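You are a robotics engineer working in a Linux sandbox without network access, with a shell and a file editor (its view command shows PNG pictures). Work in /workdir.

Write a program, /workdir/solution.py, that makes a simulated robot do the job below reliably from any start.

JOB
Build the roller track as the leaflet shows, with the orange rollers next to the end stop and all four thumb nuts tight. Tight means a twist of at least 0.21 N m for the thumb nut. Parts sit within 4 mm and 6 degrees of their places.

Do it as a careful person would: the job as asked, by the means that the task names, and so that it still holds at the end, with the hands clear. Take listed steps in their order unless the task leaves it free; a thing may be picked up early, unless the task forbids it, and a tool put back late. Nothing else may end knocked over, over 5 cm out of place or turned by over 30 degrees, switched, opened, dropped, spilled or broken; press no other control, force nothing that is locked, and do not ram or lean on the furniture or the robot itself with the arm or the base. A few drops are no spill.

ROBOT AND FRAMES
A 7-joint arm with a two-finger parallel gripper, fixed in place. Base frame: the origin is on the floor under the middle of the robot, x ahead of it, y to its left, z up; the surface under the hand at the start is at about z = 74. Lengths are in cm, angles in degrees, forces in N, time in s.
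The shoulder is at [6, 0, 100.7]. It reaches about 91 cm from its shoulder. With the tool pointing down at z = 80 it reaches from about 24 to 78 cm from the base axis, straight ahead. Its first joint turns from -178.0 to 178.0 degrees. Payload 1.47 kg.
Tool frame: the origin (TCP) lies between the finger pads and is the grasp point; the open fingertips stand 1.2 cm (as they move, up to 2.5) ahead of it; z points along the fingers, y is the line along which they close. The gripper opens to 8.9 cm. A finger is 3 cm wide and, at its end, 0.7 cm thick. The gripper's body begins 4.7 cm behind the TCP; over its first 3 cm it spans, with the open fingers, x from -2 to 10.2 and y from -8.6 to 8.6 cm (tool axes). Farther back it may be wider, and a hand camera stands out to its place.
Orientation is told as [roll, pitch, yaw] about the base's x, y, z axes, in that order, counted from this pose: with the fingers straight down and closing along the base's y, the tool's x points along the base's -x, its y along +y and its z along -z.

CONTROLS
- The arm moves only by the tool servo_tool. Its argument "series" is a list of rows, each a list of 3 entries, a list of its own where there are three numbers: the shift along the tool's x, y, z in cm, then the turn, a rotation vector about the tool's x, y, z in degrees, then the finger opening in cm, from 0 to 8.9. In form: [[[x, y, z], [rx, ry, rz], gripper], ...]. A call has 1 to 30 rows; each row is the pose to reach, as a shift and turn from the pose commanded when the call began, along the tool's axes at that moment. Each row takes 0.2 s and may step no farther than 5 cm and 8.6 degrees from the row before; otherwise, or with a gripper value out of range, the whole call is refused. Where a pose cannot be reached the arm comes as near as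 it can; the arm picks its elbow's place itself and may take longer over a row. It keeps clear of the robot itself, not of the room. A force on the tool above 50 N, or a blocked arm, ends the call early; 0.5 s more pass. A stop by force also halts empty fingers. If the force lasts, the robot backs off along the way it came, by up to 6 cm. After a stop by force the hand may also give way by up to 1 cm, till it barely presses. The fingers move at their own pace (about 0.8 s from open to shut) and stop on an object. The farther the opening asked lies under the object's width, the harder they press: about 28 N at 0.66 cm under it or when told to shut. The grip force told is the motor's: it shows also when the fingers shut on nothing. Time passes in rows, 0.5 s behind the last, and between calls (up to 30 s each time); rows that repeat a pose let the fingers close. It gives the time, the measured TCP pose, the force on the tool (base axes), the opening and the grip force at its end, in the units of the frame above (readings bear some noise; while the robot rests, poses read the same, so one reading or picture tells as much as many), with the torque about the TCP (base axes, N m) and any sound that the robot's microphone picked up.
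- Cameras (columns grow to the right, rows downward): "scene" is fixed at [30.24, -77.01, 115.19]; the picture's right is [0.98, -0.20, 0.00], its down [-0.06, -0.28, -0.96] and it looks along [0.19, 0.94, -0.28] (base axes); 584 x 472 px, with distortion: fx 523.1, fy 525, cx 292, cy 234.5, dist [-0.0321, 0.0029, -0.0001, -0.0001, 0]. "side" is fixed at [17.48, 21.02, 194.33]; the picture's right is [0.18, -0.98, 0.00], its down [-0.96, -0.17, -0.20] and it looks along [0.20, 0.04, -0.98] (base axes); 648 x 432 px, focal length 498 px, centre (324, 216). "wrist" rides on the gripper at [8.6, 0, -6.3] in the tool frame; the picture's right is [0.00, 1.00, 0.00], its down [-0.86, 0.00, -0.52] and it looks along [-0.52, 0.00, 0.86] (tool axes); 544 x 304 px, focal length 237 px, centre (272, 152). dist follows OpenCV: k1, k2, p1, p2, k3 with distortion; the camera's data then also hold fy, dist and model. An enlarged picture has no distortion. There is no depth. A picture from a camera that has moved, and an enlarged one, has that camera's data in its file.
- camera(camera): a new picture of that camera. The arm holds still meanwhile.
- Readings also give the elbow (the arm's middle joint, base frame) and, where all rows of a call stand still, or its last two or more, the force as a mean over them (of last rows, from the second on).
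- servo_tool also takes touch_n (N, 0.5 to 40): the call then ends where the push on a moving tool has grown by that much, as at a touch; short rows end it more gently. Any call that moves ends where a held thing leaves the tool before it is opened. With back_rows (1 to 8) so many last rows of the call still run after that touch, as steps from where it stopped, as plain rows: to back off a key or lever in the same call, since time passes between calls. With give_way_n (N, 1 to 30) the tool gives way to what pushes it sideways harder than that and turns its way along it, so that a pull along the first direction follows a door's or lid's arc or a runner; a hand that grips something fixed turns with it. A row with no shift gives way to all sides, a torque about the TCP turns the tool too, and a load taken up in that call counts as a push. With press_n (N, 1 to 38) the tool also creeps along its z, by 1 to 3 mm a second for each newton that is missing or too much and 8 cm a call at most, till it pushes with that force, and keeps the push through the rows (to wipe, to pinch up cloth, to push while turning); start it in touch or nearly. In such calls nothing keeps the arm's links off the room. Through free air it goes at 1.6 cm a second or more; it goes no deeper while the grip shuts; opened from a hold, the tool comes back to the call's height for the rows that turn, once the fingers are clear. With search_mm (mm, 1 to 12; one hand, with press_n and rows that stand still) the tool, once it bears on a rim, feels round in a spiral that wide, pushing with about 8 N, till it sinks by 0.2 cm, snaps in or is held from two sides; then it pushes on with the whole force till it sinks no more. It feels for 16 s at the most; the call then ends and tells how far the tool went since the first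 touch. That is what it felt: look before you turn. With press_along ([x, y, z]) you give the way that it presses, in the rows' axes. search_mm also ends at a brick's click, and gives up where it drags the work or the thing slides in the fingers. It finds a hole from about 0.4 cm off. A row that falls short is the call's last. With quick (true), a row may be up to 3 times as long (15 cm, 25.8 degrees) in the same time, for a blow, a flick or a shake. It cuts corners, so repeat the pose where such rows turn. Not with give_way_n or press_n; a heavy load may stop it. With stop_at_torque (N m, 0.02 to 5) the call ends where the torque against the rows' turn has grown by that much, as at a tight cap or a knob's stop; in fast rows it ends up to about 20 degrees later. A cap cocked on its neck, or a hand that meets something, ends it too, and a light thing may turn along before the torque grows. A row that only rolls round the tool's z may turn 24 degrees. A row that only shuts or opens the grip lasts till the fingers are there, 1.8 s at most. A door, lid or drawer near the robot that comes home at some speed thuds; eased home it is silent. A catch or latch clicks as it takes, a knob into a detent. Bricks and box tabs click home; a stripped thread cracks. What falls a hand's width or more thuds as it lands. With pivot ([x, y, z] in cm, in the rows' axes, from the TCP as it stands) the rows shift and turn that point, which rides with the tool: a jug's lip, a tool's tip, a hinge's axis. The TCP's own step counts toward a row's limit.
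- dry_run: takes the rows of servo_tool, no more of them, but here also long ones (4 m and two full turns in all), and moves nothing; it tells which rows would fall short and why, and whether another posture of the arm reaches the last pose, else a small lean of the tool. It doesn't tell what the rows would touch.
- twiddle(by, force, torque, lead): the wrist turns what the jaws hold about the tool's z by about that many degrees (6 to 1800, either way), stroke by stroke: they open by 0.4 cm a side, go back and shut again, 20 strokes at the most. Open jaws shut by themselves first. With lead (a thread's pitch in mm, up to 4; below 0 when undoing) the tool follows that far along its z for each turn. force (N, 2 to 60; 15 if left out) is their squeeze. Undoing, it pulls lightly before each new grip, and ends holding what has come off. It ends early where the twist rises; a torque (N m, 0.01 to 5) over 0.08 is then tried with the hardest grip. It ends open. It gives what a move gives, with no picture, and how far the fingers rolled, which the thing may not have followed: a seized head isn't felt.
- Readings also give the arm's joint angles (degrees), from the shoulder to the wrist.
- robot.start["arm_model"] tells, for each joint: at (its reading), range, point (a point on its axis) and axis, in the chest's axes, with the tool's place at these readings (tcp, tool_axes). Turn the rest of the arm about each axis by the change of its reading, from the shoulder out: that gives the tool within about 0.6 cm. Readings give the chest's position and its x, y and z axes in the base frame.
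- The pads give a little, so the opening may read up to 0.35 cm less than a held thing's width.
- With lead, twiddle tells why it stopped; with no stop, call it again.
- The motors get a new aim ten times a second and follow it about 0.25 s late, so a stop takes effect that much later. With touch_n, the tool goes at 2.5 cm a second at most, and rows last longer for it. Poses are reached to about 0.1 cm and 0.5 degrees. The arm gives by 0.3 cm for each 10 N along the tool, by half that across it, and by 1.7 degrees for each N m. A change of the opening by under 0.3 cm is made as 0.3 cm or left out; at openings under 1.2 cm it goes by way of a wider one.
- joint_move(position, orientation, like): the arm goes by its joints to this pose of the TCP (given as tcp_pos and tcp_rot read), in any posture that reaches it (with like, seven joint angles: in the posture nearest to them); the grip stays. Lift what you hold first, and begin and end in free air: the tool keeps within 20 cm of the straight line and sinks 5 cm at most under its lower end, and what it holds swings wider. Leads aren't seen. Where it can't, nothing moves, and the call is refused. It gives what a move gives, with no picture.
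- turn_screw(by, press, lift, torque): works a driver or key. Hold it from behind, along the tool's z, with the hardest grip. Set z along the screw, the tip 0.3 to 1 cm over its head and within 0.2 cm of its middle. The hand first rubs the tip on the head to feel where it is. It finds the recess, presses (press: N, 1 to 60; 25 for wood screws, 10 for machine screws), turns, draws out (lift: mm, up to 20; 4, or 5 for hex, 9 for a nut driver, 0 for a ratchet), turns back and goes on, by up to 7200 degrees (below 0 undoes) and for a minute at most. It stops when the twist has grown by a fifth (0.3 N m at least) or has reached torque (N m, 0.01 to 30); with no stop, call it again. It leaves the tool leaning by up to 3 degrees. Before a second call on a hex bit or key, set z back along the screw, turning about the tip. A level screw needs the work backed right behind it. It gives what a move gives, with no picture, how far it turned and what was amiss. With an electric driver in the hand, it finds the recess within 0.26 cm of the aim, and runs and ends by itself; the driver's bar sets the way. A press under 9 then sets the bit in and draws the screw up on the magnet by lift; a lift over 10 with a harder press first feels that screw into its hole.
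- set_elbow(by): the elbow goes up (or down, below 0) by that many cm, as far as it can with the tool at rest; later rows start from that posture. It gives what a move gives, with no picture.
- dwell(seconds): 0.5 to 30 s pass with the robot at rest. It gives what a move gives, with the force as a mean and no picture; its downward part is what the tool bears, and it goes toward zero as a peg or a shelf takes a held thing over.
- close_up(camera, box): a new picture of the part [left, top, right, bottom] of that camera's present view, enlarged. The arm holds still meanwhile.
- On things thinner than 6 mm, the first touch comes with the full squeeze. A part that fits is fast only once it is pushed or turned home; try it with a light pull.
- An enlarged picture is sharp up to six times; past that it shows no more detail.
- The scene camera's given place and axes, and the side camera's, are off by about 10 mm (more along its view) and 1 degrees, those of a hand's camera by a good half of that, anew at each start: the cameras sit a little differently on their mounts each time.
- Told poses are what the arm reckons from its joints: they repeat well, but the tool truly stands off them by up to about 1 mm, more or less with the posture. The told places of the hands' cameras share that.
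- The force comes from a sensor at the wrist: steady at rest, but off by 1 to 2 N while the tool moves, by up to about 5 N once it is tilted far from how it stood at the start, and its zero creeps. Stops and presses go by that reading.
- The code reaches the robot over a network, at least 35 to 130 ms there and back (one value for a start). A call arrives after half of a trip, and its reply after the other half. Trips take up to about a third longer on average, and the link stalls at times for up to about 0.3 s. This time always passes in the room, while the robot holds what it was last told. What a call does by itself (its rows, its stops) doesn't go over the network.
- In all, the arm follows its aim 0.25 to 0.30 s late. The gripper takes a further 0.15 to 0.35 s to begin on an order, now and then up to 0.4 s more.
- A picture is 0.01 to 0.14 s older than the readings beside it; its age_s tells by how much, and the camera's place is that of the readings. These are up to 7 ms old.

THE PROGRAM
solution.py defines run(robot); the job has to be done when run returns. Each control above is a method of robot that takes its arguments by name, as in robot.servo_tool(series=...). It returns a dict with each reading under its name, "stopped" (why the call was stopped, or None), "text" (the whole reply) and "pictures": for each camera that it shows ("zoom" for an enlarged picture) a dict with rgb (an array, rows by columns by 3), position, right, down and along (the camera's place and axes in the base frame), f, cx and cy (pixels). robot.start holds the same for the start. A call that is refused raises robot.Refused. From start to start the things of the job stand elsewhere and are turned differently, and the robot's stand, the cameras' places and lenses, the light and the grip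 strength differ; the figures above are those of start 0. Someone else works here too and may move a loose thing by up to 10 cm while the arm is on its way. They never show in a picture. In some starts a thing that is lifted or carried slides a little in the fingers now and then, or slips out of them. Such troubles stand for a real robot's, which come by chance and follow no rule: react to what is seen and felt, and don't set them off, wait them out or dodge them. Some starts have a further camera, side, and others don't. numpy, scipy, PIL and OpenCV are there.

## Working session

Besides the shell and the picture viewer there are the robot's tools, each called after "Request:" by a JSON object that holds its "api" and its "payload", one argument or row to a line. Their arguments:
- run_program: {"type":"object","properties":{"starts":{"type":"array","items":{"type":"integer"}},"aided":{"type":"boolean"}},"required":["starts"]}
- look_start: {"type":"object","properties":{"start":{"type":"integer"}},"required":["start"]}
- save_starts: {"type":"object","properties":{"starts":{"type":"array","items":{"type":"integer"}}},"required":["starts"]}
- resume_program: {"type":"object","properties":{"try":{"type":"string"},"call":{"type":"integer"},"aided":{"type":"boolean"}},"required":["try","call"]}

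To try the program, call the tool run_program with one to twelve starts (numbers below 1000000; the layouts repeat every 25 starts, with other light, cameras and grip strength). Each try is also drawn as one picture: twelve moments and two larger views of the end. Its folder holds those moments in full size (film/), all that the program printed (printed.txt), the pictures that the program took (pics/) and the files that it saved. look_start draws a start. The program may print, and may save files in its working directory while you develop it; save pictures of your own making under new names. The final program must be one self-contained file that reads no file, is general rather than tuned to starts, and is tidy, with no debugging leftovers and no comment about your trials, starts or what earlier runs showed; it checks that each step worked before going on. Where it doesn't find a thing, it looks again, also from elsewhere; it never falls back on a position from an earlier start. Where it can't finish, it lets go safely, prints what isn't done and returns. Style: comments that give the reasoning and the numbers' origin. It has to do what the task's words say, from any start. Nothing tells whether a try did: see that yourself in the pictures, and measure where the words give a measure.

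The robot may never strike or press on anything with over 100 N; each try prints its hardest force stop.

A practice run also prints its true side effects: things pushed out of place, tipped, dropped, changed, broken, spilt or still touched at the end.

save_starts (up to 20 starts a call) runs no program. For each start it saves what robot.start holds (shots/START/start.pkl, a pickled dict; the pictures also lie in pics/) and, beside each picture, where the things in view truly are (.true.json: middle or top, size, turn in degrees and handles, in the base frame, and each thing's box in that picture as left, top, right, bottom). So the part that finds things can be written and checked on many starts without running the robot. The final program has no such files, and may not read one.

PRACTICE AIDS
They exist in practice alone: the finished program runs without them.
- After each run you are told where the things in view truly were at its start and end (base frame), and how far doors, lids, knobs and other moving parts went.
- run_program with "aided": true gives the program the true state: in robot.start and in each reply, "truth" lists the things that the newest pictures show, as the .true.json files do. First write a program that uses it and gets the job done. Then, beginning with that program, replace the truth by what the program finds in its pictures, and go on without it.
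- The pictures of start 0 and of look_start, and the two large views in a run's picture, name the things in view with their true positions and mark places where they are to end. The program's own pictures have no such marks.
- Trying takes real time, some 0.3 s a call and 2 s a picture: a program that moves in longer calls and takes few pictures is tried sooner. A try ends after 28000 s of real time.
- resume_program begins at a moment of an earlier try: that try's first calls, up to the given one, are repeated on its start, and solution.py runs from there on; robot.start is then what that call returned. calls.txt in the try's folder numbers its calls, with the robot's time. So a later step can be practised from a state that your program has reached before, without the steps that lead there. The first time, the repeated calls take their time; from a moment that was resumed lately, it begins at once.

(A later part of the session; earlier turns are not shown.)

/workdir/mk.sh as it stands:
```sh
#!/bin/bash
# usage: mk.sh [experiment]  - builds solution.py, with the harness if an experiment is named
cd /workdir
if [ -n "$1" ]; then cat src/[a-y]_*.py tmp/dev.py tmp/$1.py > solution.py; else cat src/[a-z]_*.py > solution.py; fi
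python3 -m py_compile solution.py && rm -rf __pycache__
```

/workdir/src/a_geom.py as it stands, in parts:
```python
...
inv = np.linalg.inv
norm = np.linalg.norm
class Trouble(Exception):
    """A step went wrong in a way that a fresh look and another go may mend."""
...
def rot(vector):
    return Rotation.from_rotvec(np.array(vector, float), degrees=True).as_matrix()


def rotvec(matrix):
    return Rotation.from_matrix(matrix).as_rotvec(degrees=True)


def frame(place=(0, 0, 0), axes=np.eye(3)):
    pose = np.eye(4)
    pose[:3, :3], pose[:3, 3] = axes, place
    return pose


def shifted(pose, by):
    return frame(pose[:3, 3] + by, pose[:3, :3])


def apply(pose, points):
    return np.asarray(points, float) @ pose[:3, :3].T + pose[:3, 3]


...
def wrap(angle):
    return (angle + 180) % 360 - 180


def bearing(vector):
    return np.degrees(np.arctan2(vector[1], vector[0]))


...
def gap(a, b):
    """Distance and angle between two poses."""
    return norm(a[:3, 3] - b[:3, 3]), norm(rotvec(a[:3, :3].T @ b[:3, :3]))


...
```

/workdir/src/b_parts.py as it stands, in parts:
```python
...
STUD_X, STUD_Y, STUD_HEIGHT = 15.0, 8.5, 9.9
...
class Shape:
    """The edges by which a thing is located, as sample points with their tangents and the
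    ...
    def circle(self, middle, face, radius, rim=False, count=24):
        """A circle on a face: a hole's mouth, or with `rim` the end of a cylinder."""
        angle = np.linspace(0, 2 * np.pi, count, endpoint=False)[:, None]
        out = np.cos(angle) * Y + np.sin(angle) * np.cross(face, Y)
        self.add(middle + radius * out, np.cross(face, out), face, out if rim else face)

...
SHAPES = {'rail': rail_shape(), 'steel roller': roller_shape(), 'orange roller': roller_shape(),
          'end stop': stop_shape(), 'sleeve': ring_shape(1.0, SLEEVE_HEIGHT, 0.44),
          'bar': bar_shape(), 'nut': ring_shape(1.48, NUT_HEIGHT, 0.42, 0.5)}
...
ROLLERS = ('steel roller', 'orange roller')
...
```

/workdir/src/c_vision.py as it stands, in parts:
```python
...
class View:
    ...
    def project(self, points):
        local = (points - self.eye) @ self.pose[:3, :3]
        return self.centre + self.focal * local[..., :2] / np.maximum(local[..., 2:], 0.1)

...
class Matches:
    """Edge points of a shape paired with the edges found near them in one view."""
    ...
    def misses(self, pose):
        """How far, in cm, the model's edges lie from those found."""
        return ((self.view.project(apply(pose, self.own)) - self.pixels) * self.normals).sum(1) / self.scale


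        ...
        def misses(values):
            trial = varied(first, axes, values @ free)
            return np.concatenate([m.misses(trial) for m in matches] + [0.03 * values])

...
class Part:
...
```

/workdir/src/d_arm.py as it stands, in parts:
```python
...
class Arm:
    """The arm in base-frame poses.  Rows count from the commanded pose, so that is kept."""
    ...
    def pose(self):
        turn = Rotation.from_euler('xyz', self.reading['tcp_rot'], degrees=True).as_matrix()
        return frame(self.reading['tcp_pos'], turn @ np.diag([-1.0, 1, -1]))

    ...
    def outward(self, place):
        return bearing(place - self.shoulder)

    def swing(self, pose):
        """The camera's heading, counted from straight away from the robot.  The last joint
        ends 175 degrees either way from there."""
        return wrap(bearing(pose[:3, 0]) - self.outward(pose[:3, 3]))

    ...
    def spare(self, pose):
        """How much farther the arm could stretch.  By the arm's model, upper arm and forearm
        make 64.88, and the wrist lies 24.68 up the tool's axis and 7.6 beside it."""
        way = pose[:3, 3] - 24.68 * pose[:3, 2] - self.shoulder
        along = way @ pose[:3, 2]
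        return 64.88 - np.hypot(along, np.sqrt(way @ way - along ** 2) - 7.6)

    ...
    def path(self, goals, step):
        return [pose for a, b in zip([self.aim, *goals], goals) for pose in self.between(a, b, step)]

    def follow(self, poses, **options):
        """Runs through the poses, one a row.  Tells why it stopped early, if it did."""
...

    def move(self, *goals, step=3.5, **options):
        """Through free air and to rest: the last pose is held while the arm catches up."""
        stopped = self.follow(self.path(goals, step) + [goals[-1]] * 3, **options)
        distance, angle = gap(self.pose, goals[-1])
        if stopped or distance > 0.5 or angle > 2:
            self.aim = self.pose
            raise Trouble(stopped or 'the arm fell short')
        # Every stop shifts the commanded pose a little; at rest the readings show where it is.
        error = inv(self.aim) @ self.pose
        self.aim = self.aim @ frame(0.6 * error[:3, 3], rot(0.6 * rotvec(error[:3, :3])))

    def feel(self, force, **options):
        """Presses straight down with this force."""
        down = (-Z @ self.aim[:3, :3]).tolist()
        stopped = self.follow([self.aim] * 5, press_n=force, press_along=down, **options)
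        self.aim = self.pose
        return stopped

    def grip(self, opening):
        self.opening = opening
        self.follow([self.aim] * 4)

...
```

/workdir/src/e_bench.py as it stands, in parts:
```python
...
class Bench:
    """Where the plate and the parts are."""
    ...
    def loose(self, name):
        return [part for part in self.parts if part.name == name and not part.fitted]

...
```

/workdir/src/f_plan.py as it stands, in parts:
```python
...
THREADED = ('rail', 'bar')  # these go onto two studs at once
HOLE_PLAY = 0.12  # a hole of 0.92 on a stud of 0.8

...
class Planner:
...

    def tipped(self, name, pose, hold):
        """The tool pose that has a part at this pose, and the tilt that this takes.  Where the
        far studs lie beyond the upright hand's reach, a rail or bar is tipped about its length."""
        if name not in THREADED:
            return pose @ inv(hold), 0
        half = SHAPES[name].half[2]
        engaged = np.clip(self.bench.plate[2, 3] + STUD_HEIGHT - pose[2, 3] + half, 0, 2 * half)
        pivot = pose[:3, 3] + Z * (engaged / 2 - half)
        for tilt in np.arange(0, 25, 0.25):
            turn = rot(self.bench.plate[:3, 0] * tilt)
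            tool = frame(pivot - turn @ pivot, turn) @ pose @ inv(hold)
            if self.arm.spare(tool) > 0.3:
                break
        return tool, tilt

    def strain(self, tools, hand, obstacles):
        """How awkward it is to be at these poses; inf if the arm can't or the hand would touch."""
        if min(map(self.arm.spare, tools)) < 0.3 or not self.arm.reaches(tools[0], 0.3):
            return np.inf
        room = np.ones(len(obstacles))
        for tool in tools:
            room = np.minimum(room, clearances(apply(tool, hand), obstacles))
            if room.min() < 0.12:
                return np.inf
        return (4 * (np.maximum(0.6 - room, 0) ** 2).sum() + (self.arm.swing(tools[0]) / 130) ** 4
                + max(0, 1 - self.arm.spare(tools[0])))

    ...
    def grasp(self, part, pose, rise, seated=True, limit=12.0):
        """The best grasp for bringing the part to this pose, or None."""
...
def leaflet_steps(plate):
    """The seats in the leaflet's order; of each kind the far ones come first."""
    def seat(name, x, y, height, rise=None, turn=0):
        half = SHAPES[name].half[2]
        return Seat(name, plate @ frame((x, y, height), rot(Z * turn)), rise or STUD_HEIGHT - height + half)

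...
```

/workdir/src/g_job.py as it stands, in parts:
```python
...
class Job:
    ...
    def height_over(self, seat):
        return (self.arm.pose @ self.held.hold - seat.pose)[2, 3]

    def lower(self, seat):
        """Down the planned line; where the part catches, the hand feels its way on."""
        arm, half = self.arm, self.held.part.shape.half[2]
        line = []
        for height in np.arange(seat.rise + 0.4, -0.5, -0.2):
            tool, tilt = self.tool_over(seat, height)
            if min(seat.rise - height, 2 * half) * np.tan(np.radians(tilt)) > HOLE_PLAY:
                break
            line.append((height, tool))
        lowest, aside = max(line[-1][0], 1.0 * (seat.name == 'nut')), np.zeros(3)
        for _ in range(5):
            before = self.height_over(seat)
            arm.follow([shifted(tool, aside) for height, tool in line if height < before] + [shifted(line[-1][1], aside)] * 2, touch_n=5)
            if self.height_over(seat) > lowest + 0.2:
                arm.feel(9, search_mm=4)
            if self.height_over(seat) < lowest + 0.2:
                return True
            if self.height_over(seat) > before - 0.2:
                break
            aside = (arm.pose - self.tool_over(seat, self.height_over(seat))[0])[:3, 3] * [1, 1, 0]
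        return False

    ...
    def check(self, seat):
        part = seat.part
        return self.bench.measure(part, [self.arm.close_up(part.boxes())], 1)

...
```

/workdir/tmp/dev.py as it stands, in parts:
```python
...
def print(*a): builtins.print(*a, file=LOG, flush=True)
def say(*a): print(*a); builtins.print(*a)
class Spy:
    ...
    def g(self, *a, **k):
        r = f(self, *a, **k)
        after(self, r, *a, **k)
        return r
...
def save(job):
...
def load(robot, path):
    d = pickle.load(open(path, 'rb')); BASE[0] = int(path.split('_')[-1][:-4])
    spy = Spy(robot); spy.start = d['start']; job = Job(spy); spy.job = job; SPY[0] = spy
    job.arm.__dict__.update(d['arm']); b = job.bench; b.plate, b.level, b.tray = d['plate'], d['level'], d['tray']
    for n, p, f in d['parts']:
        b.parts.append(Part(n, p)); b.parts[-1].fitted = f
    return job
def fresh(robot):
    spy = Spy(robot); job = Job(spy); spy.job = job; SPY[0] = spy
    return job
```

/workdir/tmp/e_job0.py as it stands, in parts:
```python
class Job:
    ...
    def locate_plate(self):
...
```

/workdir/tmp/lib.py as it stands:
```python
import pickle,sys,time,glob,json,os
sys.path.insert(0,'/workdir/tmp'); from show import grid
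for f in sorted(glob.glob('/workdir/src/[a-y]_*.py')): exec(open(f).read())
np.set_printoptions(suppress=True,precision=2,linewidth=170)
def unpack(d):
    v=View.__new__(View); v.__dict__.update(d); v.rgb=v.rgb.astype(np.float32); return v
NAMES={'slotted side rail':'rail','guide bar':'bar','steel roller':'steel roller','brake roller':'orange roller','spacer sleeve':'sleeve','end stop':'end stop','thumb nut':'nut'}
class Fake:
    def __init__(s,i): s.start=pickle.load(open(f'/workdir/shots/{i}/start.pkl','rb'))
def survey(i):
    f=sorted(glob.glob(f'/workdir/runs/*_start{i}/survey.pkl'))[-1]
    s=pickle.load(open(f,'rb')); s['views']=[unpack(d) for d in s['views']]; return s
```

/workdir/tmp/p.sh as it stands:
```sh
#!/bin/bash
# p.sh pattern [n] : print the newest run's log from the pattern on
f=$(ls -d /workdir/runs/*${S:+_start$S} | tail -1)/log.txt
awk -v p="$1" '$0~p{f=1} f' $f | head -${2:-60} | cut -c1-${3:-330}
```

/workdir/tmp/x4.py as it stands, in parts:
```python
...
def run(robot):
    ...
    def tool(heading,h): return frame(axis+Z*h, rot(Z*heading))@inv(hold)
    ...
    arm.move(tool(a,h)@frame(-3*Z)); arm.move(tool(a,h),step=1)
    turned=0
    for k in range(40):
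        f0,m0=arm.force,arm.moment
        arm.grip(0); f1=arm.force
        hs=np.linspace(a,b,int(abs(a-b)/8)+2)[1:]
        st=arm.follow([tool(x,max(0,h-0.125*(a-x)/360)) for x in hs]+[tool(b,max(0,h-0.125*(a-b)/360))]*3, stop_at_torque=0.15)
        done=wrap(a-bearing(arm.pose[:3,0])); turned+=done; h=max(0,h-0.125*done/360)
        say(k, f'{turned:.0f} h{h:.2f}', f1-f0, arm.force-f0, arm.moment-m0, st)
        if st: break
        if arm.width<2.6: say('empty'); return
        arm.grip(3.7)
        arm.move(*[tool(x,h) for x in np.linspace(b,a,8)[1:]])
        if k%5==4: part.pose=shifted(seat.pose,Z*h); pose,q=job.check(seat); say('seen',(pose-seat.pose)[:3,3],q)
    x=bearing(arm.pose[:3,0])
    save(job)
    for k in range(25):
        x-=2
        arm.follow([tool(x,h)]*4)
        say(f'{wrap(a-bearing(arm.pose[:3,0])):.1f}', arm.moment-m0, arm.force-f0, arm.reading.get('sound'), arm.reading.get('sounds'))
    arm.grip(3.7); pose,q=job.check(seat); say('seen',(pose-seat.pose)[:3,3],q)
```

```bash
cd /workdir; tmp/p.sh 'LOWER' 50 400 | sed -e "s/'press_along': \[[^]]*\],\? \?//" | cut -c1-300
```

```text
LOWER True h0.70 [-0.02 -0.03]
----- none
  #17 t723 servo 5 {'press_n': 9, 'search_mm': 4} p[14.96  8.12 11.88] F[0.9, -1.7, 8.4] M[0.04, -0.01, 0.03] w2.77 g28.5 J[-9, 59, -24, 50, 27, 64, -30] the tool went since the first touch: [-0.02, 0.0, -0.06]
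  #18 t725 servo 4  p[14.96  8.12 11.88] F[0.4, -0.9, 0.9] M[0.09, 0.1, 0.03] w5.02 g0.1 J[-9, 59, -24, 50, 27, 64, -30] 
  #19 t727 servo 4  p[14.92  7.94 12.58] F[0.4, -0.6, 0.7] M[0.05, 0.1, 0.02] w5.02 g0.0 J[-9, 59, -24, 49, 27, 66, -29] 
none [-0.18  0.04 -0.8 ]
  #20 t728 servo 4  p[14.94  8.1  13.46] F[0.3, -0.6, 0.7] M[0.05, 0.08, 0.02] w5.02 g0.0 J[-10, 59, -24, 47, 26, 68, -29] 
  #21 t730 servo 4  p[14.99  8.21 11.94] F[0.1, -0.8, 0.9] M[0.08, 0.06, 0.02] w5.02 g0.0 J[-10, 61, -24, 46, 27, 67, -29] 
  #22 t732 servo 4  p[14.99  8.21 11.96] F[0.1, -0.3, 0.7] M[0.03, 0.06, 0.02] w2.77 g27.4 J[-10, 61, -24, 46, 27, 67, -29] 
----- dwell
  #23 t749 servo 5 {'press_n': 9, 'search_mm': 4} p[14.96  8.2  11.88] F[-6.0, 1.8, 10.7] M[0.03, 0.19, 0.03] w2.77 g27.8 J[-10, 60, -22, 49, 26, 65, -28] the tool went since the first touch: [-0.02, 0.0, -0.08]
  #24 t750 dwell 0 {'seconds': 0.5} p[14.96  8.2  11.88] F[-6.4, 1.7, 10.9] M[0.06, 0.17, 0.03] w2.77 g27.7 J[-10, 60, -22, 48, 26, 65, -28] 
  #25 t752 servo 4  p[14.96  8.2  11.88] F[0.4, -0.7, 0.6] M[0.06, 0.1, 0.02] w5.02 g0.1 J[-10, 59, -22, 49, 25, 64, -28] 
  #26 t754 servo 4  p[14.93  8.19 12.51] F[0.3, -0.6, 0.7] M[0.04, 0.1, 0.01] w5.02 g0.1 J[-10, 59, -22, 48, 25, 65, -27] 
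dwell [-0.01  0.03 -0.87]
  #27 t755 servo 4  p[14.99  8.13 13.47] F[0.0, -1.0, 0.8] M[0.09, 0.05, 0.03] w5.02 g0.1 J[-11, 60, -22, 45, 25, 68, -28] 
  #28 t756 servo 4  p[14.96  8.24 11.92] F[0.2, -0.5, 0.7] M[0.02, 0.08, 0.01] w5.02 g0.0 J[-11, 60, -22, 46, 25, 66, -28] 
  #29 t759 servo 4  p[14.97  8.24 11.94] F[-0.2, -0.6, 0.5] M[0.06, 0.05, -0.01] w2.81 g27.5 J[-11, 60, -22, 46, 25, 66, -28] 
----- elbow
  #30 t776 servo 5 {'press_n': 9, 'search_mm': 4} p[14.97  8.22 11.87] F[4.5, -3.2, 5.5] M[-0.05, 0.12, 0.03] w2.77 g27.5 J[-11, 59, -20, 48, 23, 65, -30] the tool went since the first touch: [-0.01, 0.0, -0.07]
  #31 t777 set_e 0 {'by': 0} p[14.97  8.22 11.87] F[3.9, -3.3, 5.7] M[0.01, 0.04, 0.03] w2.77 g27.6 J[-11, 59, -20, 48, 23, 65, -30] 
  #32 t779 servo 4  p[14.97  8.22 11.87] F[0.4, -0.4, 0.5] M[0.01, 0.1, 0.01] w5.02 g0.0 J[-11, 60, -20, 48, 23, 65, -30] 
  #33 t780 servo 4  p[14.77  8.14 12.8 ] F[0.4, -0.5, 0.9] M[0.03, 0.11, 0.01] w5.02 g0.0 J[-11, 59, -20, 47, 23, 67, -30] 
elbow [-0.08  0.2  -0.57]
  #34 t782 servo 4  p[14.92  8.13 13.49] F[0.2, -0.5, 0.6] M[0.03, 0.06, 0.01] w5.02 g0.0 J[-11, 59, -20, 45, 23, 68, -27] 
  #35 t783 servo 4  p[14.98  8.14 11.97] F[0.3, -0.7, 0.6] M[0.06, 0.09, 0.02] w5.02 g0.1 J[-11, 60, -20, 47, 23, 66, -28] 
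  #36 t785 servo 4  p[14.97  8.12 11.92] F[-0.9, -0.4, 0.7] M[0.09, 0.09, 0.05] w2.81 g27.8 J[-11, 60, -20, 48, 23, 66, -28] 
----- give
  #37 t792 servo 5 {'press_n': 9, 'search_mm': 4} p[14.98  8.06 11.9 ] F[-0.1, -0.8, 0.8] M[0.06, 0.01, -0.01] w2.77 g28.2 J[-10, 57, -20, 52, 23, 62, -28] the tool went since the first touch: [-0.04, 0.01, -0.02]|stopped in row 5: it sank and bears again, or is held from two sides; the commanded po
  #38 t794 servo 5 {'give_way_n': 2} p[14.98  8.06 11.9 ] F[0.0, -0.8, 0.9] M[0.07, 0.05, 0.0] w2.77 g27.6 J[-10, 57, -20, 52, 23, 62, -28] 
  #39 t796 servo 4  p[14.98  8.06 11.9 ] F[0.2, -0.8, 0.7] M[0.07, 0.06, 0.01] w5.02 g0.0 J[-10, 57, -20, 52, 23, 62, -28] 
  #40 t798 servo 4  p[15.    8.1  13.38] F[0.4, -0.7, 0.5] M[0.05, 0.09, 0.01] w5.02 g0.0 J[-11, 57, -20, 50, 22, 64, -28] 
give [ 0.04 -0.02 -0.02]
  #41 t799 servo 4  p[14.98  8.13 13.4 ] F[0.4, -0.8, 0.6] M[0.07, 0.1, 0.02] w5.02 g0.0 J[-12, 59, -20, 46, 22, 67, -27] 
  #42 t800 servo 4  p[14.97  8.2  12.01] F[0.3, -0.6, 0.6] M[0.04, 0.08, 0.01] w5.02 g0.1 J[-11, 60, -19, 47, 22, 65, -28] 
  #43 t803 servo 4  p[14.97  8.17 12.  ] F[1.4, -2.7, 0.8] M[0.0, 0.07, 0.01] w2.77 g27.9 J[-11, 59, -19, 48, 22, 65, -28] 
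----- press
  #44 t807 servo 5 {'press_n': 9, 'search_mm': 4} p[14.95  8.13 11.98] F[-0.2, -1.8, 1.3] M[0.03, 0.03, 0.01] w2.77 g28.3 J[-11, 57, -19, 52, 22, 62, -28] the tool went since the first touch: [-0.05, 0.01, -0.01]|stopped in row 5: it sank and bears again, or is held from two sides; the commanded pos
  #45 t808 servo 5 {'press_n': 2, } p[14.95  8.13 11.98] F[-0.9, -0.8, 2.9] M[0.07, 0.02, 0.01] w2.77 g27.9 J[-11, 57, -19, 52, 22, 62, -28] 
  #46 t810 servo 4  p[14.96  8.13 11.89] F[0.5, -0.9, 0.4] M[0.09, 0.11, 0.02] w5.02 g0.0 J[-11, 57, -19, 52, 22, 62, -28] 
  #47 t812 servo 4  p[14.9   8.09 13.42] F[0.2, -0.8, 0.6] M[0.08, 0.07, 0.02] w5.02 g0.0 J[-11, 57, -19, 51, 22, 64, -28] 
press [-0.04  0.05 -0.06]
  #48 t813 servo 4  p[15.    8.16 13.4 ] F[0.2, -0.7, 0.7] M[0.05, 0.07, 0.01] w5.02 g0.1 J[-12, 59, -19, 46, 22, 67, -27] 
  #49 t814 servo 4  p[15.02  8.23 11.96] F[0.6, -0.5, 0.7] M[0.02, 0.13, 0.01] w5.02 g0.0 J[-12, 60, -19, 47, 22, 66, -27] 
  #50 t817 servo 4  p[14.97  8.23 11.96] F[0.1, 1.2, 0.8] M[0.07, 0.11, 0.01] w2.77 g28.0 J[-12, 60, -19, 47, 22, 66, -27] 
```

```bash
cd /workdir; python3 - <<'EOF'
p='src/d_arm.py'; s=open(p).read()
old=s[s.index('    def move(self'):s.index('    def feel(self')]
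new='''    def move(self, *goals, step=3.5, **options):
        """Through free air and to rest: the last pose is held while the arm catches up."""
        for _ in range(2):
            stopped = self.follow(self.path(goals, step) + [goals[-1]] * 3, **options)
            if stopped:
                raise Trouble(stopped)
            # Stops and presses shift the commanded pose; at rest the readings show where it is.
            distance, angle = gap(self.pose, goals[-1])
            if distance < 0.25 and angle < 1.5:
                error = inv(self.aim) @ self.pose
                self.aim = self.aim @ frame(0.6 * error[:3, 3], rot(0.6 * rotvec(error[:3, :3])))
                return
            self.aim, goals = self.pose, goals[-1:]
        if distance > 0.6 or angle > 3:
            raise Trouble('the arm fell short')

'''
s=s.replace(old,new); open(p,'w').write(s)
p='src/g_job.py'; s=open(p).read()
s=s.replace("""            if self.height_over(seat) > lowest + 0.2:
                arm.feel(9, search_mm=4)
""","""            caught = self.height_over(seat)
            if caught > lowest + 0.2:
                arm.feel(7)
            if self.height_over(seat) > max(lowest + 0.6, caught - 0.3):
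                arm.feel(9, search_mm=4)
""")
open(p,'w').write(s)
EOF
./mk.sh x4
```

```text
(no output)
```

Request:
{"api": "resume_program", "payload": {
  "try": "runs/012_start2",
  "call": 356,
  "aided": true
}}

```text
start 2: the program ran to its end; ended at 1025 s after 152 calls; force stops 0; side effects: none; picture: runs/019_start2/film.png
truly, at the start (base frame, cm): slotted side rail middle [63.1, 14.5, 75.8], turned 179.0 degrees; guide bar middle [62.5, 25.2, 74.8], turned 0.0 degrees; slotted side rail middle [63.3, 19.2, 75.8], turned 0.0 degrees; guide bar middle [58.5, 38.4, 74.8], turned 146.0 degrees; steel roller middle [49.4, -44.7, 76.2], turned 0.0 degrees; steel roller middle [60.2, -45.5, 76.2], turned 0.0 degrees; steel roller middle [65.6, -45.8, 76.2], turned 0.0 degrees; steel roller middle [76.4, -46.5, 76.2], turned 0.0 degrees; brake roller middle [54.8, -45.1, 76.2], turned 0.0 degrees; brake roller middle [71.0, -46.2, 76.2], turned 0.0 degrees; spacer sleeve middle [50.9, 7.5, 75.5], turned -76.0 degrees; spacer sleeve middle [42.7, -10.1, 75.5], turned 160.0 degrees; spacer sleeve middle [51.3, -26.2, 75.5], turned 17.0 degrees; spacer sleeve middle [54.9, -8.9, 75.5], turned 0.0 degrees; end stop middle [50.0, -31.8, 77.1], turned -91.0 degrees; thumb nut middle [53.4, -1.2, 74.8], turned -147.0 degrees
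truly, at the end (base frame, cm): slotted side rail middle [77.0, -9.0, 76.6], turned 90.0 degrees; guide bar middle [77.1, -9.0, 82.2], turned -90.0 degrees; slotted side rail middle [60.0, -9.0, 76.6], turned -90.0 degrees; guide bar middle [60.0, -9.0, 82.2], turned 90.0 degrees; steel roller middle [68.5, 2.5, 77.5], turned -91.0 degrees; steel roller middle [68.6, -2.1, 77.5], turned -91.0 degrees; steel roller middle [68.5, -6.7, 77.5], turned -91.0 degrees; steel roller middle [68.5, -11.3, 77.5], turned -90.0 degrees; brake roller middle [68.5, -15.9, 77.5], turned -91.0 degrees; brake roller middle [68.4, -20.6, 77.5], turned -92.0 degrees; spacer sleeve middle [77.0, -24.1, 79.9], turned -151.0 degrees; spacer sleeve middle [77.0, 6.0, 79.9], turned -125.0 degrees; spacer sleeve middle [60.0, -24.0, 79.9], turned 32.0 degrees; spacer sleeve middle [60.0, 6.0, 79.9], turned 16.0 degrees; end stop middle [68.5, -24.0, 77.9], turned -90.0 degrees; thumb nut middle [53.4, -1.2, 74.8], turned -147.0 degrees
-0.2] [ 0.05 -0.07 -0.05] None
11 1079 h0.35 [ 0.  -0.3  0.3] [-0.2  0.6  0. ] [ 0.01 -0.01 -0.04] None
12 1169 h0.32 [-0.4  0.5  0.3] [0.3 0.9 0. ] [ 0.02  0.03 -0.06] None
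13 1259 h0.29 [ 0.2  0.2 -0.1] [-2.9  2.9  0.1] [ 0.03  0.03 -0.03] None
14 1349 h0.26 [-1.3  1.5  0.5] [0.6 0.5 1.7] [ 0.02  0.   -0.08] None
seen [-0.02 -0.04  0.21] 0.9222222222222223
15 1439 h0.23 [-0.1  0.5  0.2] [0.6 0.6 2.1] [-0.05  0.01 -0.04] None
16 1529 h0.20 [-0.2  0.8  0.3] [1.6 0.1 2.4] [ 0.03  0.05 -0.07] None
17 1618 h0.17 [0.1 0.3 1.1] [0.2 1.3 0.2] [-0.05  0.07 -0.06] None
18 1709 h0.13 [ 0.2 -0.2 -0.3] [-3.2  1.7  0.8] [ 0.02  0.   -0.04] None
19 1798 h0.10 [-1.6  2.4  0.2] [1.8 1.1 2.5] [-0.08  0.02 -0.08] None
seen [ 0.01 -0.02  0.09] 0.9222222222222223
20 1888 h0.07 [ 1.  -1.7  0.2] [ 1.4 -0.1  2.5] [ 0.03  0.05 -0.07] None
21 1978 h0.04 [ 0.  -0.1  0.5] [-1.1  2.1  0. ] [-0.01  0.18 -0.05] None
22 2068 h0.01 [ 1.4  1.7 -0.1] [-2.9  0.1  0.1] [ 0.06 -0.02 -0.04] None
23 2158 h0.00 [ 0.3  0.4 -0.2] [ 0.3  0.3 -0.5] [ 0.06 -0.05  0.  ] None
24 2167 h0.00 [-0.1  0.9  0.7] [0.2 0.8 1.3] [ 0.09  0.07 -0.03] stopped in row 3: the torque grew by the amount asked; the commanded pose is now the measured one
10.1 [0.08 0.06 0.23] [-0.2  0.6  1. ] None None
11.9 [-0.06  0.07  0.26] [-0.9  0.9  1. ] None None
14.1 [0.1  0.03 0.22] [-0.8  0.6  0.7] None None
16.1 [0.04 0.05 0.27] [-0.9  0.6  0.8] None None
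17.7 [ 0.24 -0.07  0.21] [3.2 0.1 0.2] None None
19.9 [-0.1   0.08  0.35] [-0.9  1.3  0.6] None None
22.0 [ 0.14 -0.02  0.21] [ 1.6 -0.7  0.2] None None
24.0 [ 0.05 -0.01  0.22] [ 1.7 -1.2  0.2] None None
25.9 [-0.07  0.06  0.3 ] [1.7 1.8 0.6] None None
27.8 [ 0.08 -0.09  0.17] [2.5 1.3 0. ] None None
30.1 [-0.08  0.02  0.2 ] [-1.1  3.1  0.6] None None
32.3 [0.12 0.06 0.19] [ 0.5  1.3 -0.1] None None
34.0 [0.09 0.03 0.16] [ 2.2  1.6 -0.2] None None
36.0 [0.08 0.02 0.2 ] [-0.7  3.4  0. ] None None
37.9 [0.02 0.05 0.12] [0.2 3.2 0.2] None None
40.4 [0.1  0.03 0.13] [ 0.4  2.9 -0.2] None None
42.2 [0.05 0.06 0.15] [-1.   3.7  0.5] None None
44.3 [ 0.   -0.04  0.02] [ 2.1  2.7 -0.2] None None
46.4 [0.08 0.04 0.04] [0.2 3.9 0.1] None None
48.4 [ 0.01  0.   -0.01] [1.1 2.8 0.1] None None
50.4 [ 0.22 -0.02  0.01] [ 0.8  2.7 -0.3] None None
52.3 [ 0.01  0.03 -0.06] [ 0.4  3.9 -0.1] None None
54.7 [ 0.14 -0.03 -0.12] [0.  3.9 0.4] None None
55.8 [-0.11  0.23  0.16] [-0.8  4.6  0.7] None None
57.7 [0.11 0.05 0.25] [-1.8  4.6  0.8] None None
seen [-0.01  0.01 -0.04] 0.9861111111111112
```

```bash
cd /workdir; tmp/p.sh '#14' 22 400 | sed -e "s/'press_along': \[[^]]*\],\? \?//" | cut -c1-220; grep -v '^  #' $(ls -d runs/* | tail -1)/log.txt | sed -n 8,48p | cut -c1-200
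```

```text
  #14 t697 servo 4  p[14.98  8.3  13.36] F[0.4, -0.7, 0.3] M[0.06, 0.08, 0.02] w2.77 g27.9 J[-10, 63, -27, 40, 28, 72, -28] 
  #15 t698 servo 15 {'touch_n': 5} p[14.99  8.23 12.81] F[0.0, -0.9, -0.1] M[0.1, 0.03, 0.02] w2.77 g27.5 J[-10, 63, -27, 42, 28, 71, -28] stopped in row 6: the force on the tool changed by as much as was asked; the comm
  #16 t700 servo 5 {'press_n': 7, } p[14.95  8.2  11.97] F[-4.6, 1.2, 5.9] M[0.17, 0.16, 0.02] w2.77 g27.8 J[-10, 62, -26, 43, 29, 69, -29] 
LOWER True h0.71 [-0.05 -0.05]
INSPECT nut [ 0.02 -0.01 -0.05] [ 0.04 -0.38  0.  ] q0.84 armerr [ 0.05  0.03 -0.04] [-0.06 -0.07 -0.01] TRUE[-23.55  22.88  -9.73] yaw-147.0 tilt0
h 0.7055989332922223
  #18 t702 servo 4  p[14.95  8.19 11.97] F[0.4, -0.8, 0.5] M[0.08, 0.08, 0.03] w3.46 g0.1 J[-9, 62, -26, 44, 28, 69, -29] 
  #19 t704 servo 6  p[15.02  7.59 15.46] F[0.3, -0.8, 0.7] M[0.08, 0.07, 0.02] w3.46 g0.0 J[-10, 59, -26, 43, 28, 72, -29] 
  #20 t706 servo 4  p[14.9   7.48 15.91] F[0.2, -0.7, 0.2] M[0.07, 0.06, 0.03] w3.46 g0.0 J[-9, 59, -27, 43, 28, 73, -29] 
CHECK nut [0.   0.03 0.73] [ 0.  0. -0.] q1.00 TRUE[-23.56  22.89  -8.98] yaw-147.0 tilt0
seen 0.7269928222811046 1.0
26.260264563271505 -63.739735436728495
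  #22 t708 servo 7  p[15.56  7.42 15.02] F[0.5, -0.7, 0.6] M[0.06, 0.11, 0.05] w3.8 g0.0 J[-15, 58, -18, 46, 29, 70, -58] 
  #23 t710 servo 7  p[15.18  8.12 12.13] F[0.4, -0.6, 0.7] M[0.03, 0.11, 0.04] w3.8 g0.0 J[-15, 60, -18, 46, 29, 68, -58] 
  #24 t712 servo 4  p[15.19  8.12 12.14] F[0.4, -0.7, 1.0] M[0.03, 0.06, 0.01] w3.0 g28.0 J[-15, 60, -18, 46, 29, 68, -58] 
  #25 t715 servo 15 {'stop_at_torque': 0.15} p[14.57  8.35 12.1 ] F[1.9, -0.6, 2.9] M[0.04, 0.1, -0.04] w3.0 g28.4 J[2, 65, -43, 47, 29, 67, 38] 
0 90 h0.70 [ 0.  -0.1  0.3] [1.5 0.  2.2] [ 0.01 -0.01 -0.08] None
  #26 t717 servo 4  p[14.57  8.29 11.98] F[0.2, -0.8, 0.4] M[0.09, 0.05, -0.01] w3.7 g0.0 J[2, 65, -43, 47, 29, 67, 38] 
  #27 t721 servo 17  p[15.15  8.12 12.05] F[0.2, -0.9, 0.4] M[0.08, 0.06, 0.04] w3.7 g0.1 J[-14, 60, -19, 46, 29, 67, -58] 
  #28 t723 servo 4  p[15.16  8.13 12.06] F[0.5, -1.1, 0.8] M[0.04, 0.08, 0.03] w3.0 g28.1 J[-14, 60, -19, 46, 29, 67, -58] 
  #29 t727 servo 15 {'stop_at_torque': 0.15} p[14.57  8.33 12.04] F[0.5, 0.0, 0.8] M[0.08, 0.07, 0.01] w3.0 g27.9 J[2, 64, -41, 47, 28, 66, 39] 
1 180 h0.66 [ 0.3 -0.2  0.4] [0.3 0.9 0.4] [ 0.    0.01 -0.03] None
seen 0.7269928222811046 1.0
26.260264563271505 -63.739735436728495
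0 90 h0.70 [ 0.  -0.1  0.3] [1.5 0.  2.2] [ 0.01 -0.01 -0.08] None
1 180 h0.66 [ 0.3 -0.2  0.4] [0.3 0.9 0.4] [ 0.    0.01 -0.03] None
2 270 h0.63 [-0.9  1.6  0.2] [1.1 0.2 1.9] [ 0.03  0.01 -0.07] None
3 360 h0.60 [ 0.3 -0.8  0.4] [-0.1  0.1 -0.4] [ 0.02 -0.02 -0.07] None
4 450 h0.57 [ 0.4 -0.4  0.1] [ 0.6  0.1 -0.4] [ 0.02 -0.01 -0.06] None
CHECK nut [ 0.03 -0.    0.53] [ 0.  0. -0.] q0.97 TRUE[-23.56  22.89  -8.98] yaw-147.0 tilt0
seen [-0.   -0.03  0.53] 0.9666666666666667
5 540 h0.54 [0.  0.  0.4] [ 2.8 -0.5  0.5] [-0.07 -0.1  -0.02] None
6 630 h0.51 [ 0.1 -0.2  0. ] [ 0.8  0.3 -0.2] [ 0.06  0.01 -0.05] None
7 720 h0.48 [-1.3  1.6  0.2] [0.  0.8 0. ] [ 0.03 -0.01 -0.05] None
8 809 h0.45 [ 0.2 -0.9  0.1] [ 0.9  0.2 -0.3] [ 0.06  0.   -0.08] None
9 899 h0.41 [-0.3  0.9  0.3] [1.5 0.4 1.9] [ 0.    0.01 -0.07] None
CHECK nut [0.02 0.   0.39] [ 0.  0. -0.] q0.97 TRUE[-23.56  22.89  -8.98] yaw-147.0 tilt0
seen [ 0.   -0.02  0.39] 0.9666666666666667
10 989 h0.38 [ 0.3 -0.4  0. ] [ 0.   0.3 -0.2] [ 0.05 -0.07 -0.05] None
11 1079 h0.35 [ 0.  -0.3  0.3] [-0.2  0.6  0. ] [ 0.01 -0.01 -0.04] None
12 1169 h0.32 [-0.4  0.5  0.3] [0.3 0.9 0. ] [ 0.02  0.03 -0.06] None
13 1259 h0.29 [ 0.2  0.2 -0.1] [-2.9  2.9  0.1] [ 0.03  0.03 -0.03] None
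14 1349 h0.26 [-1.3  1.5  0.5] [0.6 0.5 1.7] [ 0.02  0.   -0.08] None
CHECK nut [ 0.04 -0.02  0.21] [ 0.  0. -0.] q0.92 TRUE[-23.56  22.89  -8.98] yaw-147.0 tilt0
seen [-0.02 -0.04  0.21] 0.9222222222222223
15 1439 h0.23 [-0.1  0.5  0.2] [0.6 0.6 2.1] [-0.05  0.01 -0.04] None
16 1529 h0.20 [-0.2  0.8  0.3] [1.6 0.1 2.4] [ 0.03  0.05 -0.07] None
17 1618 h0.17 [0.1 0.3 1.1] [0.2 1.3 0.2] [-0.05  0.07 -0.06] None
18 1709 h0.13 [ 0.2 -0.2 -0.3] [-3.2  1.7  0.8] [ 0.02  0.   -0.04] None
19 1798 h0.10 [-1.6  2.4  0.2] [1.8 1.1 2.5] [-0.08  0.02 -0.08] None
CHECK nut [0.02 0.01 0.09] [ 0.  0. -0.] q0.92 TRUE[-23.56  22.89  -8.98] yaw-147.0 tilt0
seen [ 0.01 -0.02  0.09] 0.9222222222222223
20 1888 h0.07 [ 1.  -1.7  0.2] [ 1.4 -0.1  2.5] [ 0.03  0.05 -0.07] None
21 1978 h0.04 [ 0.  -0.1  0.5] [-1.1  2.1  0. ] [-0.01  0.18 -0.05] None
22 2068 h0.01 [ 1.4  1.7 -0.1] [-2.9  0.1  0.1] [ 0.06 -0.02 -0.04] None
23 2158 h0.00 [ 0.3  0.4 -0.2] [ 0.3  0.3 -0.5] [ 0.06 -0.05  0.  ] None
24 2167 h0.00 [-0.1  0.9  0.7] [0.2 0.8 1.3] [ 0.09  0.07 -0.03] stopped in row 3: the torque grew by the amount asked; the commanded pose is now the measured one
STATE 481
10.1 [0.08 0.06 0.23] [-0.2  0.6  1. ] None None
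11.9 [-0.06  0.07  0.26] [-0.9  0.9  1. ] None None
14.1 [0.1  0.03 0.22] [-0.8  0.6  0.7] None None
16.1 [0.04 0.05 0.27] [-0.9  0.6  0.8] None None
17.7 [ 0.24 -0.07  0.21] [3.2 0.1 0.2] None None
```

```bash
cd /workdir; python3 - <<'EOF'
p='tmp/x4.py'; s=open(p).read()
i=s.index("    x=bearing(arm.pose[:3,0])\n    save(job)")
s=s[:i]+'''    def phase():
        part.pose=seat.pose; pose,q=job.check(seat); v=LAST[0]
        sh=Shape((1.5,1.5,.8),(0,0,0)); sh.circle(Z*0.8,Z,1.475,count=360)
        m=Matches(v,sh,pose,0.06); w=apply(pose,m.own); ang=np.arctan2(*(w-pose[:3,3])[:,1::-1].T)
        out=np.sign(((v.project(w)-v.project(apply(pose,Z*0.8)))*m.normals).sum(1)); r=-m.misses(pose)*out
        A=np.c_[np.ones(len(r)),np.cos(ang),np.sin(ang),np.cos(2*ang),np.sin(2*ang),np.cos(12*ang),np.sin(12*ang)]
        c=np.linalg.lstsq(A,r,rcond=None)[0]
        return f'phase {np.degrees(np.arctan2(c[6],c[5]))/12:.1f} amp {np.hypot(c[5],c[6]):.3f} h {(pose-seat.pose)[2,3]:.2f}'
    mid=(a+b)/2
    for T in (0.15,0.2,0.25,0.3,0.3,0.35,0.4,0.45,0.5,0.6,0.7,0.9,-0.2,-0.3,-0.4,-0.5,-0.6,-0.8):
        arm.grip(3.9); s0=mid+np.sign(T)*25
        arm.move(tool(s0,0)); ph=phase(); m0=arm.moment
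        arm.grip(0); w=arm.width; m1=arm.moment
        st=arm.follow([tool(s0-np.sign(T)*x,0) for x in np.arange(2,51,2)],stop_at_torque=abs(T))
        say(ph, '| T',T,f'w{w} m1 {(m1-m0)[2]:.2f} went {wrap(s0-bearing(arm.pose[:3,0])):.1f} M{(arm.moment-m0)[2]:.2f} w{arm.width}', bool(st), [l for l in arm.reading['text'].split('\\n') if 'heard' in l])
    arm.grip(3.9); say(phase())
'''
s=s.replace("        say(k, f'{turned","        print(k, f'{turned").replace("        if k%5==4:","        if 0:")
open(p,'w').write(s)
EOF
./mk.sh x4
```

```text
(no output)
```

Request:
{"api": "resume_program", "payload": {
  "try": "runs/012_start2",
  "call": 356,
  "aided": true
}}

```text
start 2: the program ran to its end; ended at 1151 s after 211 calls; force stops 0; side effects: none; picture: runs/020_start2/film.png
truly, at the start (base frame, cm): slotted side rail middle [63.1, 14.5, 75.8], turned 179.0 degrees; guide bar middle [62.5, 25.2, 74.8], turned 0.0 degrees; slotted side rail middle [63.3, 19.2, 75.8], turned 0.0 degrees; guide bar middle [58.5, 38.4, 74.8], turned 146.0 degrees; steel roller middle [49.4, -44.7, 76.2], turned 0.0 degrees; steel roller middle [60.2, -45.5, 76.2], turned 0.0 degrees; steel roller middle [65.6, -45.8, 76.2], turned 0.0 degrees; steel roller middle [76.4, -46.5, 76.2], turned 0.0 degrees; brake roller middle [54.8, -45.1, 76.2], turned 0.0 degrees; brake roller middle [71.0, -46.2, 76.2], turned 0.0 degrees; spacer sleeve middle [50.9, 7.5, 75.5], turned -76.0 degrees; spacer sleeve middle [42.7, -10.1, 75.5], turned 160.0 degrees; spacer sleeve middle [51.3, -26.2, 75.5], turned 17.0 degrees; spacer sleeve middle [54.9, -8.9, 75.5], turned 0.0 degrees; end stop middle [50.0, -31.8, 77.1], turned -91.0 degrees; thumb nut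 middle [53.4, -1.2, 74.8], turned -147.0 degrees
truly, at the end (base frame, cm): slotted side rail middle [77.0, -9.0, 76.6], turned 90.0 degrees; guide bar middle [77.0, -9.0, 82.2], turned -90.0 degrees; slotted side rail middle [60.0, -9.0, 76.6], turned -90.0 degrees; guide bar middle [60.0, -9.0, 82.2], turned 90.0 degrees; steel roller middle [68.5, 2.5, 77.5], turned -90.0 degrees; steel roller middle [68.6, -2.1, 77.5], turned -90.0 degrees; steel roller middle [68.5, -6.7, 77.5], turned -90.0 degrees; steel roller middle [68.5, -11.3, 77.5], turned -90.0 degrees; brake roller middle [68.5, -15.9, 77.5], turned -90.0 degrees; brake roller middle [68.4, -20.6, 77.5], turned -90.0 degrees; spacer sleeve middle [77.0, -24.1, 79.9], turned -151.0 degrees; spacer sleeve middle [77.0, 6.0, 79.9], turned -125.0 degrees; spacer sleeve middle [60.0, -24.0, 79.9], turned 32.0 degrees; spacer sleeve middle [60.0, 6.0, 79.9], turned 16.0 degrees; end stop middle [68.5, -24.0, 77.9], turned -90.0 degrees; thumb nut middle [53.4, -1.2, 74.8], turned -147.0 degrees
h 0.7055989332922223
seen 0.7107064123813842 1.0
26.260264563271505 -63.739735436728495
phase 2.1 amp 0.019 h -0.09 | T 0.15 w3.0 m1 0.07 went 0.8 M-0.14 w3.0 True []
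phase 2.2 amp 0.019 h -0.09 | T 0.2 w3.0 m1 0.13 went 28.5 M-0.21 w2.77 True []
phase 0.7 amp 0.020 h -0.08 | T 0.25 w2.97 m1 0.01 went 0.1 M-0.16 w2.97 True []
phase 0.0 amp 0.020 h -0.09 | T 0.3 w2.97 m1 -0.04 went 0.3 M-0.12 w2.97 True []
phase -1.0 amp 0.020 h -0.07 | T 0.3 w2.97 m1 -0.06 went 0.3 M-0.11 w2.97 True []
phase -1.6 amp 0.020 h -0.05 | T 0.35 w2.97 m1 0.05 went 0.8 M-0.14 w2.97 True []
phase -2.3 amp 0.020 h -0.05 | T 0.4 w2.97 m1 0.03 went 33.0 M-0.27 w2.77 True []
phase -3.9 amp 0.020 h -0.05 | T 0.45 w2.9 m1 0.14 went 41.2 M-0.02 w2.81 True []
phase -10.7 amp 0.018 h -0.04 | T 0.5 w2.84 m1 0.16 went 49.0 M0.48 w2.84 False []
phase -14.9 amp 0.018 h -0.02 | T 0.6 w2.77 m1 0.12 went 48.8 M0.49 w2.84 False []
phase 13.2 amp 0.017 h -0.00 | T 0.7 w2.77 m1 0.10 went 49.0 M0.55 w2.81 False []
phase 11.6 amp 0.017 h -0.04 | T 0.9 w2.81 m1 -0.18 went 49.1 M0.43 w2.81 False []
phase 10.5 amp 0.019 h -0.04 | T -0.2 w2.81 m1 0.05 went -1.3 M0.39 w2.77 True []
phase 10.5 amp 0.019 h -0.05 | T -0.3 w2.81 m1 0.05 went -1.8 M0.27 w2.77 True []
phase 10.6 amp 0.018 h -0.06 | T -0.4 w2.81 m1 0.17 went -2.5 M0.20 w2.77 True []
phase 10.7 amp 0.019 h -0.05 | T -0.5 w2.81 m1 0.11 went -3.9 M0.02 w2.81 True []
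phase 11.0 amp 0.019 h -0.07 | T -0.6 w2.81 m1 0.09 went -49.8 M-0.02 w2.81 False []
phase -3.2 amp 0.018 h -0.01 | T -0.8 w2.81 m1 0.06 went -50.0 M0.03 w2.81 False []
phase -14.2 amp 0.017 h 0.01
```

```bash
cd /workdir; cat > tmp/t14.py <<'EOF'
exec(open('/workdir/tmp/lib.py').read())
def desc(g,a):
    if g is None: return 'NONE'
    t=inv(g.hold); tp=g.start@t; ts=g.end@t
    return f"c{g.cost:.1f} p{np.degrees(np.arcsin(t[2,0])):.0f} s{apply(t,[0,0,2])[0]:.0f} r{np.degrees(np.arcsin(g.start[2,1])):.0f}/{np.degrees(np.arcsin(g.end[2,1])):.0f} sw{a.swing(tp):.0f}/{a.swing(ts):.0f}"
for i in range(12):
    s=survey(i); a=Arm(Fake(i)); b=Bench(a); b.plate=s['plate']; b.level=b.plate[2,3]-0.8
    b.parts=[Part(*x) for x in pickle.load(open(f'tmp/parts{i}.pkl','rb'))]
    for n,c in [(NAMES[t['name']],np.array(t['centre'])) for t in s['truth']]:
        if n=='steel roller' and min(norm(p.place-c) for p in b.parts)>1: b.parts.append(Part(n,frame(c,b.loose(n)[0].pose[:3,:3])))
    R=sorted([p for p in b.parts if p.name in ROLLERS],key=lambda p:norm(p.place-a.shoulder))
    print(i,' '.join(f"{p.name[0]}{norm((p.place-a.shoulder)[:2]):.0f}@{wrap(2*(bearing(p.pose[:3,0])-a.outward(p.place)))/2:.0f}" for p in R), '| others max', max(round(norm((p.place-a.shoulder)[:2])) for p in b.parts if p not in R), 'min', min(round(norm((p.place-a.shoulder)[:2])) for p in b.parts))
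    if i in (1,8):
        b.tray=[(shifted(p.pose,-Z*1.75),np.array([6.7,2.7,0.4])) for p in R]
        pl=Planner(a,b); seats=leaflet_steps(b.plate)
        for seat in seats[:5]:
            part=min(b.loose(seat.name),key=lambda p:norm(p.place-a.shoulder)); part.pose=seat.pose; part.fitted=True
        far=b.loose('steel roller')[0]; seat=seats[5]
        print(' as is',desc(pl.grasp(far,seat.pose,seat.rise),a))
        print(' to the tray',desc(pl.grasp(far,frame(R[1].place*0+[50,-30,76.2],far.pose[:3,:3]),2,False),a))
        b.parts.remove(R[-2])
        print(' no neighbour',desc(pl.grasp(far,seat.pose,seat.rise),a))
        print(' no neighbour, to the tray',desc(pl.grasp(far,frame([50,-30,76.2],far.pose[:3,:3]),2,False),a))
EOF
python3 tmp/t14.py
```

```text
0 s65@-13 o66@-18 s68@-22 s70@-26 o73@-30 s76@-34 | others max 73 min 32
1 s65@-48 o69@-51 s73@-54 s77@-56 o82@-58 s86@-60 | others max 65 min 35
 as is NONE
 to the tray c6.7 p35 s-6 r20/0 sw-78/-62
 no neighbour NONE
 no neighbour, to the tray c6.3 p35 s-6 r20/0 sw-78/-62
2 s62@-48 o66@-51 s71@-54 s75@-57 o80@-58 s84@-60 | others max 65 min 38
3 s61@-49 o65@-52 s69@-55 s74@-57 o78@-60 s83@-61 | others max 81 min 42
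4 s69@-31 o72@-34 s75@-38 s78@-42 o82@-44 s86@-47 | others max 66 min 36
5 s59@-58 o64@-60 s68@-62 s73@-64 o78@-66 s83@-67 | others max 73 min 37
6 s64@-25 o66@-29 s69@-33 s72@-36 o76@-40 s79@-43 | others max 80 min 40
7 s63@-17 o65@-22 s67@-26 s69@-31 o72@-34 s75@-37 | others max 68 min 32
8 s58@-65 o63@-67 s68@-69 s73@-71 o78@-72 s83@-73 | others max 69 min 36
 as is NONE
 to the tray c6.9 p15 s-6 r20/0 sw-82/-73
 no neighbour NONE
 no neighbour, to the tray c6.8 p15 s-6 r20/0 sw-82/-73
9 s60@-41 o63@-44 s67@-48 s71@-51 o76@-53 s80@-55 | others max 73 min 35
10 s43@-39 o47@-44 s51@-49 s55@-53 o60@-56 s64@-58 | others max 70 min 29
11 s60@-59 o65@-61 s69@-63 s74@-65 o79@-67 s84@-68 | others max 64 min 35
```

```bash
cd /workdir; python3 - <<'EOF'
p='src/a_geom.py'; s=open(p).read()
s=s.replace('''def apply(pose, points):''','''def turned(pose, vector, pivot):
    turn = rot(vector)
    return frame(pivot - turn @ pivot, turn) @ pose


def apply(pose, points):''')
open(p,'w').write(s)

p='src/f_plan.py'; s=open(p).read()
old=s[s.index('    def tipped('):s.index('    def strain(')]
new='''    def tipped(self, name, pose, hold):
        """The tool pose that has a part at this pose, and the tilt that this takes.  Where the
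        far studs lie beyond the upright hand's reach, a rail or bar is tipped about its length.
        As it goes down, the studs right it, and it rocks between the fingertips."""
        if name not in THREADED:
            return pose @ inv(hold), 0
        half, along = SHAPES[name].half[2], self.bench.plate[:3, 0]
        engaged = np.clip(self.bench.plate[2, 3] + STUD_HEIGHT - pose[2, 3] + half, 0, 2 * half)
        for tilt in np.arange(0, 25, 0.25):
            allowed = min(tilt, np.degrees(np.arctan2(HOLE_PLAY, engaged)))
            part = turned(pose, along * allowed, pose[:3, 3] + Z * (engaged / 2 - half))
            tool = turned(part @ inv(hold), along * (tilt - allowed), apply(part, Z * (half - PINCH / 2)))
            if self.arm.spare(tool) > 0.3:
                break
        return tool, tilt

'''
s=s.replace(old,new).replace("HOLE_PLAY = 0.12 ","PINCH = 0.9\nHOLE_PLAY = 0.12 ")
open(p,'w').write(s)
EOF
cat > tmp/x7.py <<'EOF'
def run(robot):
    job = fresh(robot)
    job.bench.locate_plate()
    job.survey()
    job.bench.tray=[(shifted(p.pose,-Z*1.75),np.array([6.7,2.7,0.4])) for p in job.bench.parts if p.name in ROLLERS]
    say(len(job.bench.parts)); save(job)
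EOF
./mk.sh x7
```

```text
(no output)
```

Request:
{"api": "run_program", "payload": {
  "starts": [3],
  "aided": true
}}

```text
start 3: the program ran to its end; ended at 70 s after 58 calls; force stops 0; side effects: none; picture: runs/021_start3/film.png
truly, at the start (base frame, cm): slotted side rail middle [71.2, 29.6, 75.8], turned -1.0 degrees; guide bar middle [64.0, 40.4, 74.8], turned 0.0 degrees; slotted side rail middle [75.9, 34.7, 75.8], turned -179.0 degrees; guide bar middle [68.5, 51.9, 74.8], turned 28.0 degrees; steel roller middle [56.9, -33.2, 76.2], turned 0.0 degrees; steel roller middle [67.6, -31.7, 76.2], turned 0.0 degrees; steel roller middle [73.0, -31.0, 76.2], turned 0.0 degrees; steel roller middle [83.7, -29.5, 76.2], turned 0.0 degrees; brake roller middle [62.3, -32.4, 76.2], turned 0.0 degrees; brake roller middle [78.4, -30.2, 76.2], turned 0.0 degrees; spacer sleeve middle [48.1, -3.0, 75.5], turned -176.0 degrees; spacer sleeve middle [61.7, -15.6, 75.5], turned 156.0 degrees; spacer sleeve middle [59.9, 23.7, 75.5], turned 38.0 degrees; spacer sleeve middle [68.4, -14.5, 75.5], turned -103.0 degrees; end stop middle [55.3, -11.1, 77.1], turned 11.0 degrees; thumb nut middle [51.8, 23.1, 74.8], turned 15.0 degrees
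truly, at the end (base frame, cm): slotted side rail middle [71.2, 29.6, 75.8], turned -1.0 degrees; guide bar middle [64.0, 40.4, 74.8], turned 0.0 degrees; slotted side rail middle [75.9, 34.7, 75.8], turned -179.0 degrees; guide bar middle [68.5, 51.9, 74.8], turned 28.0 degrees; steel roller middle [56.9, -33.2, 76.2], turned 0.0 degrees; steel roller middle [67.6, -31.7, 76.2], turned 0.0 degrees; steel roller middle [73.0, -31.0, 76.2], turned 0.0 degrees; steel roller middle [83.7, -29.5, 76.2], turned 0.0 degrees; brake roller middle [62.3, -32.4, 76.2], turned 0.0 degrees; brake roller middle [78.4, -30.2, 76.2], turned 0.0 degrees; spacer sleeve middle [48.1, -3.0, 75.5], turned -176.0 degrees; spacer sleeve middle [61.7, -15.6, 75.5], turned 156.0 degrees; spacer sleeve middle [59.9, 23.7, 75.5], turned 38.0 degrees; spacer sleeve middle [68.4, -14.5, 75.5], turned -103.0 degrees; end stop middle [55.3, -11.1, 77.1], turned 11.0 degrees; thumb nut middle [51.8, 23.1, 74.8], turned 15.0 degrees
19
```

```bash
cd /workdir; ls runs/021_start3
```

```text
calls.txt
film
film.png
log.txt
pics
printed.txt
solution.py
state_58.pkl
```

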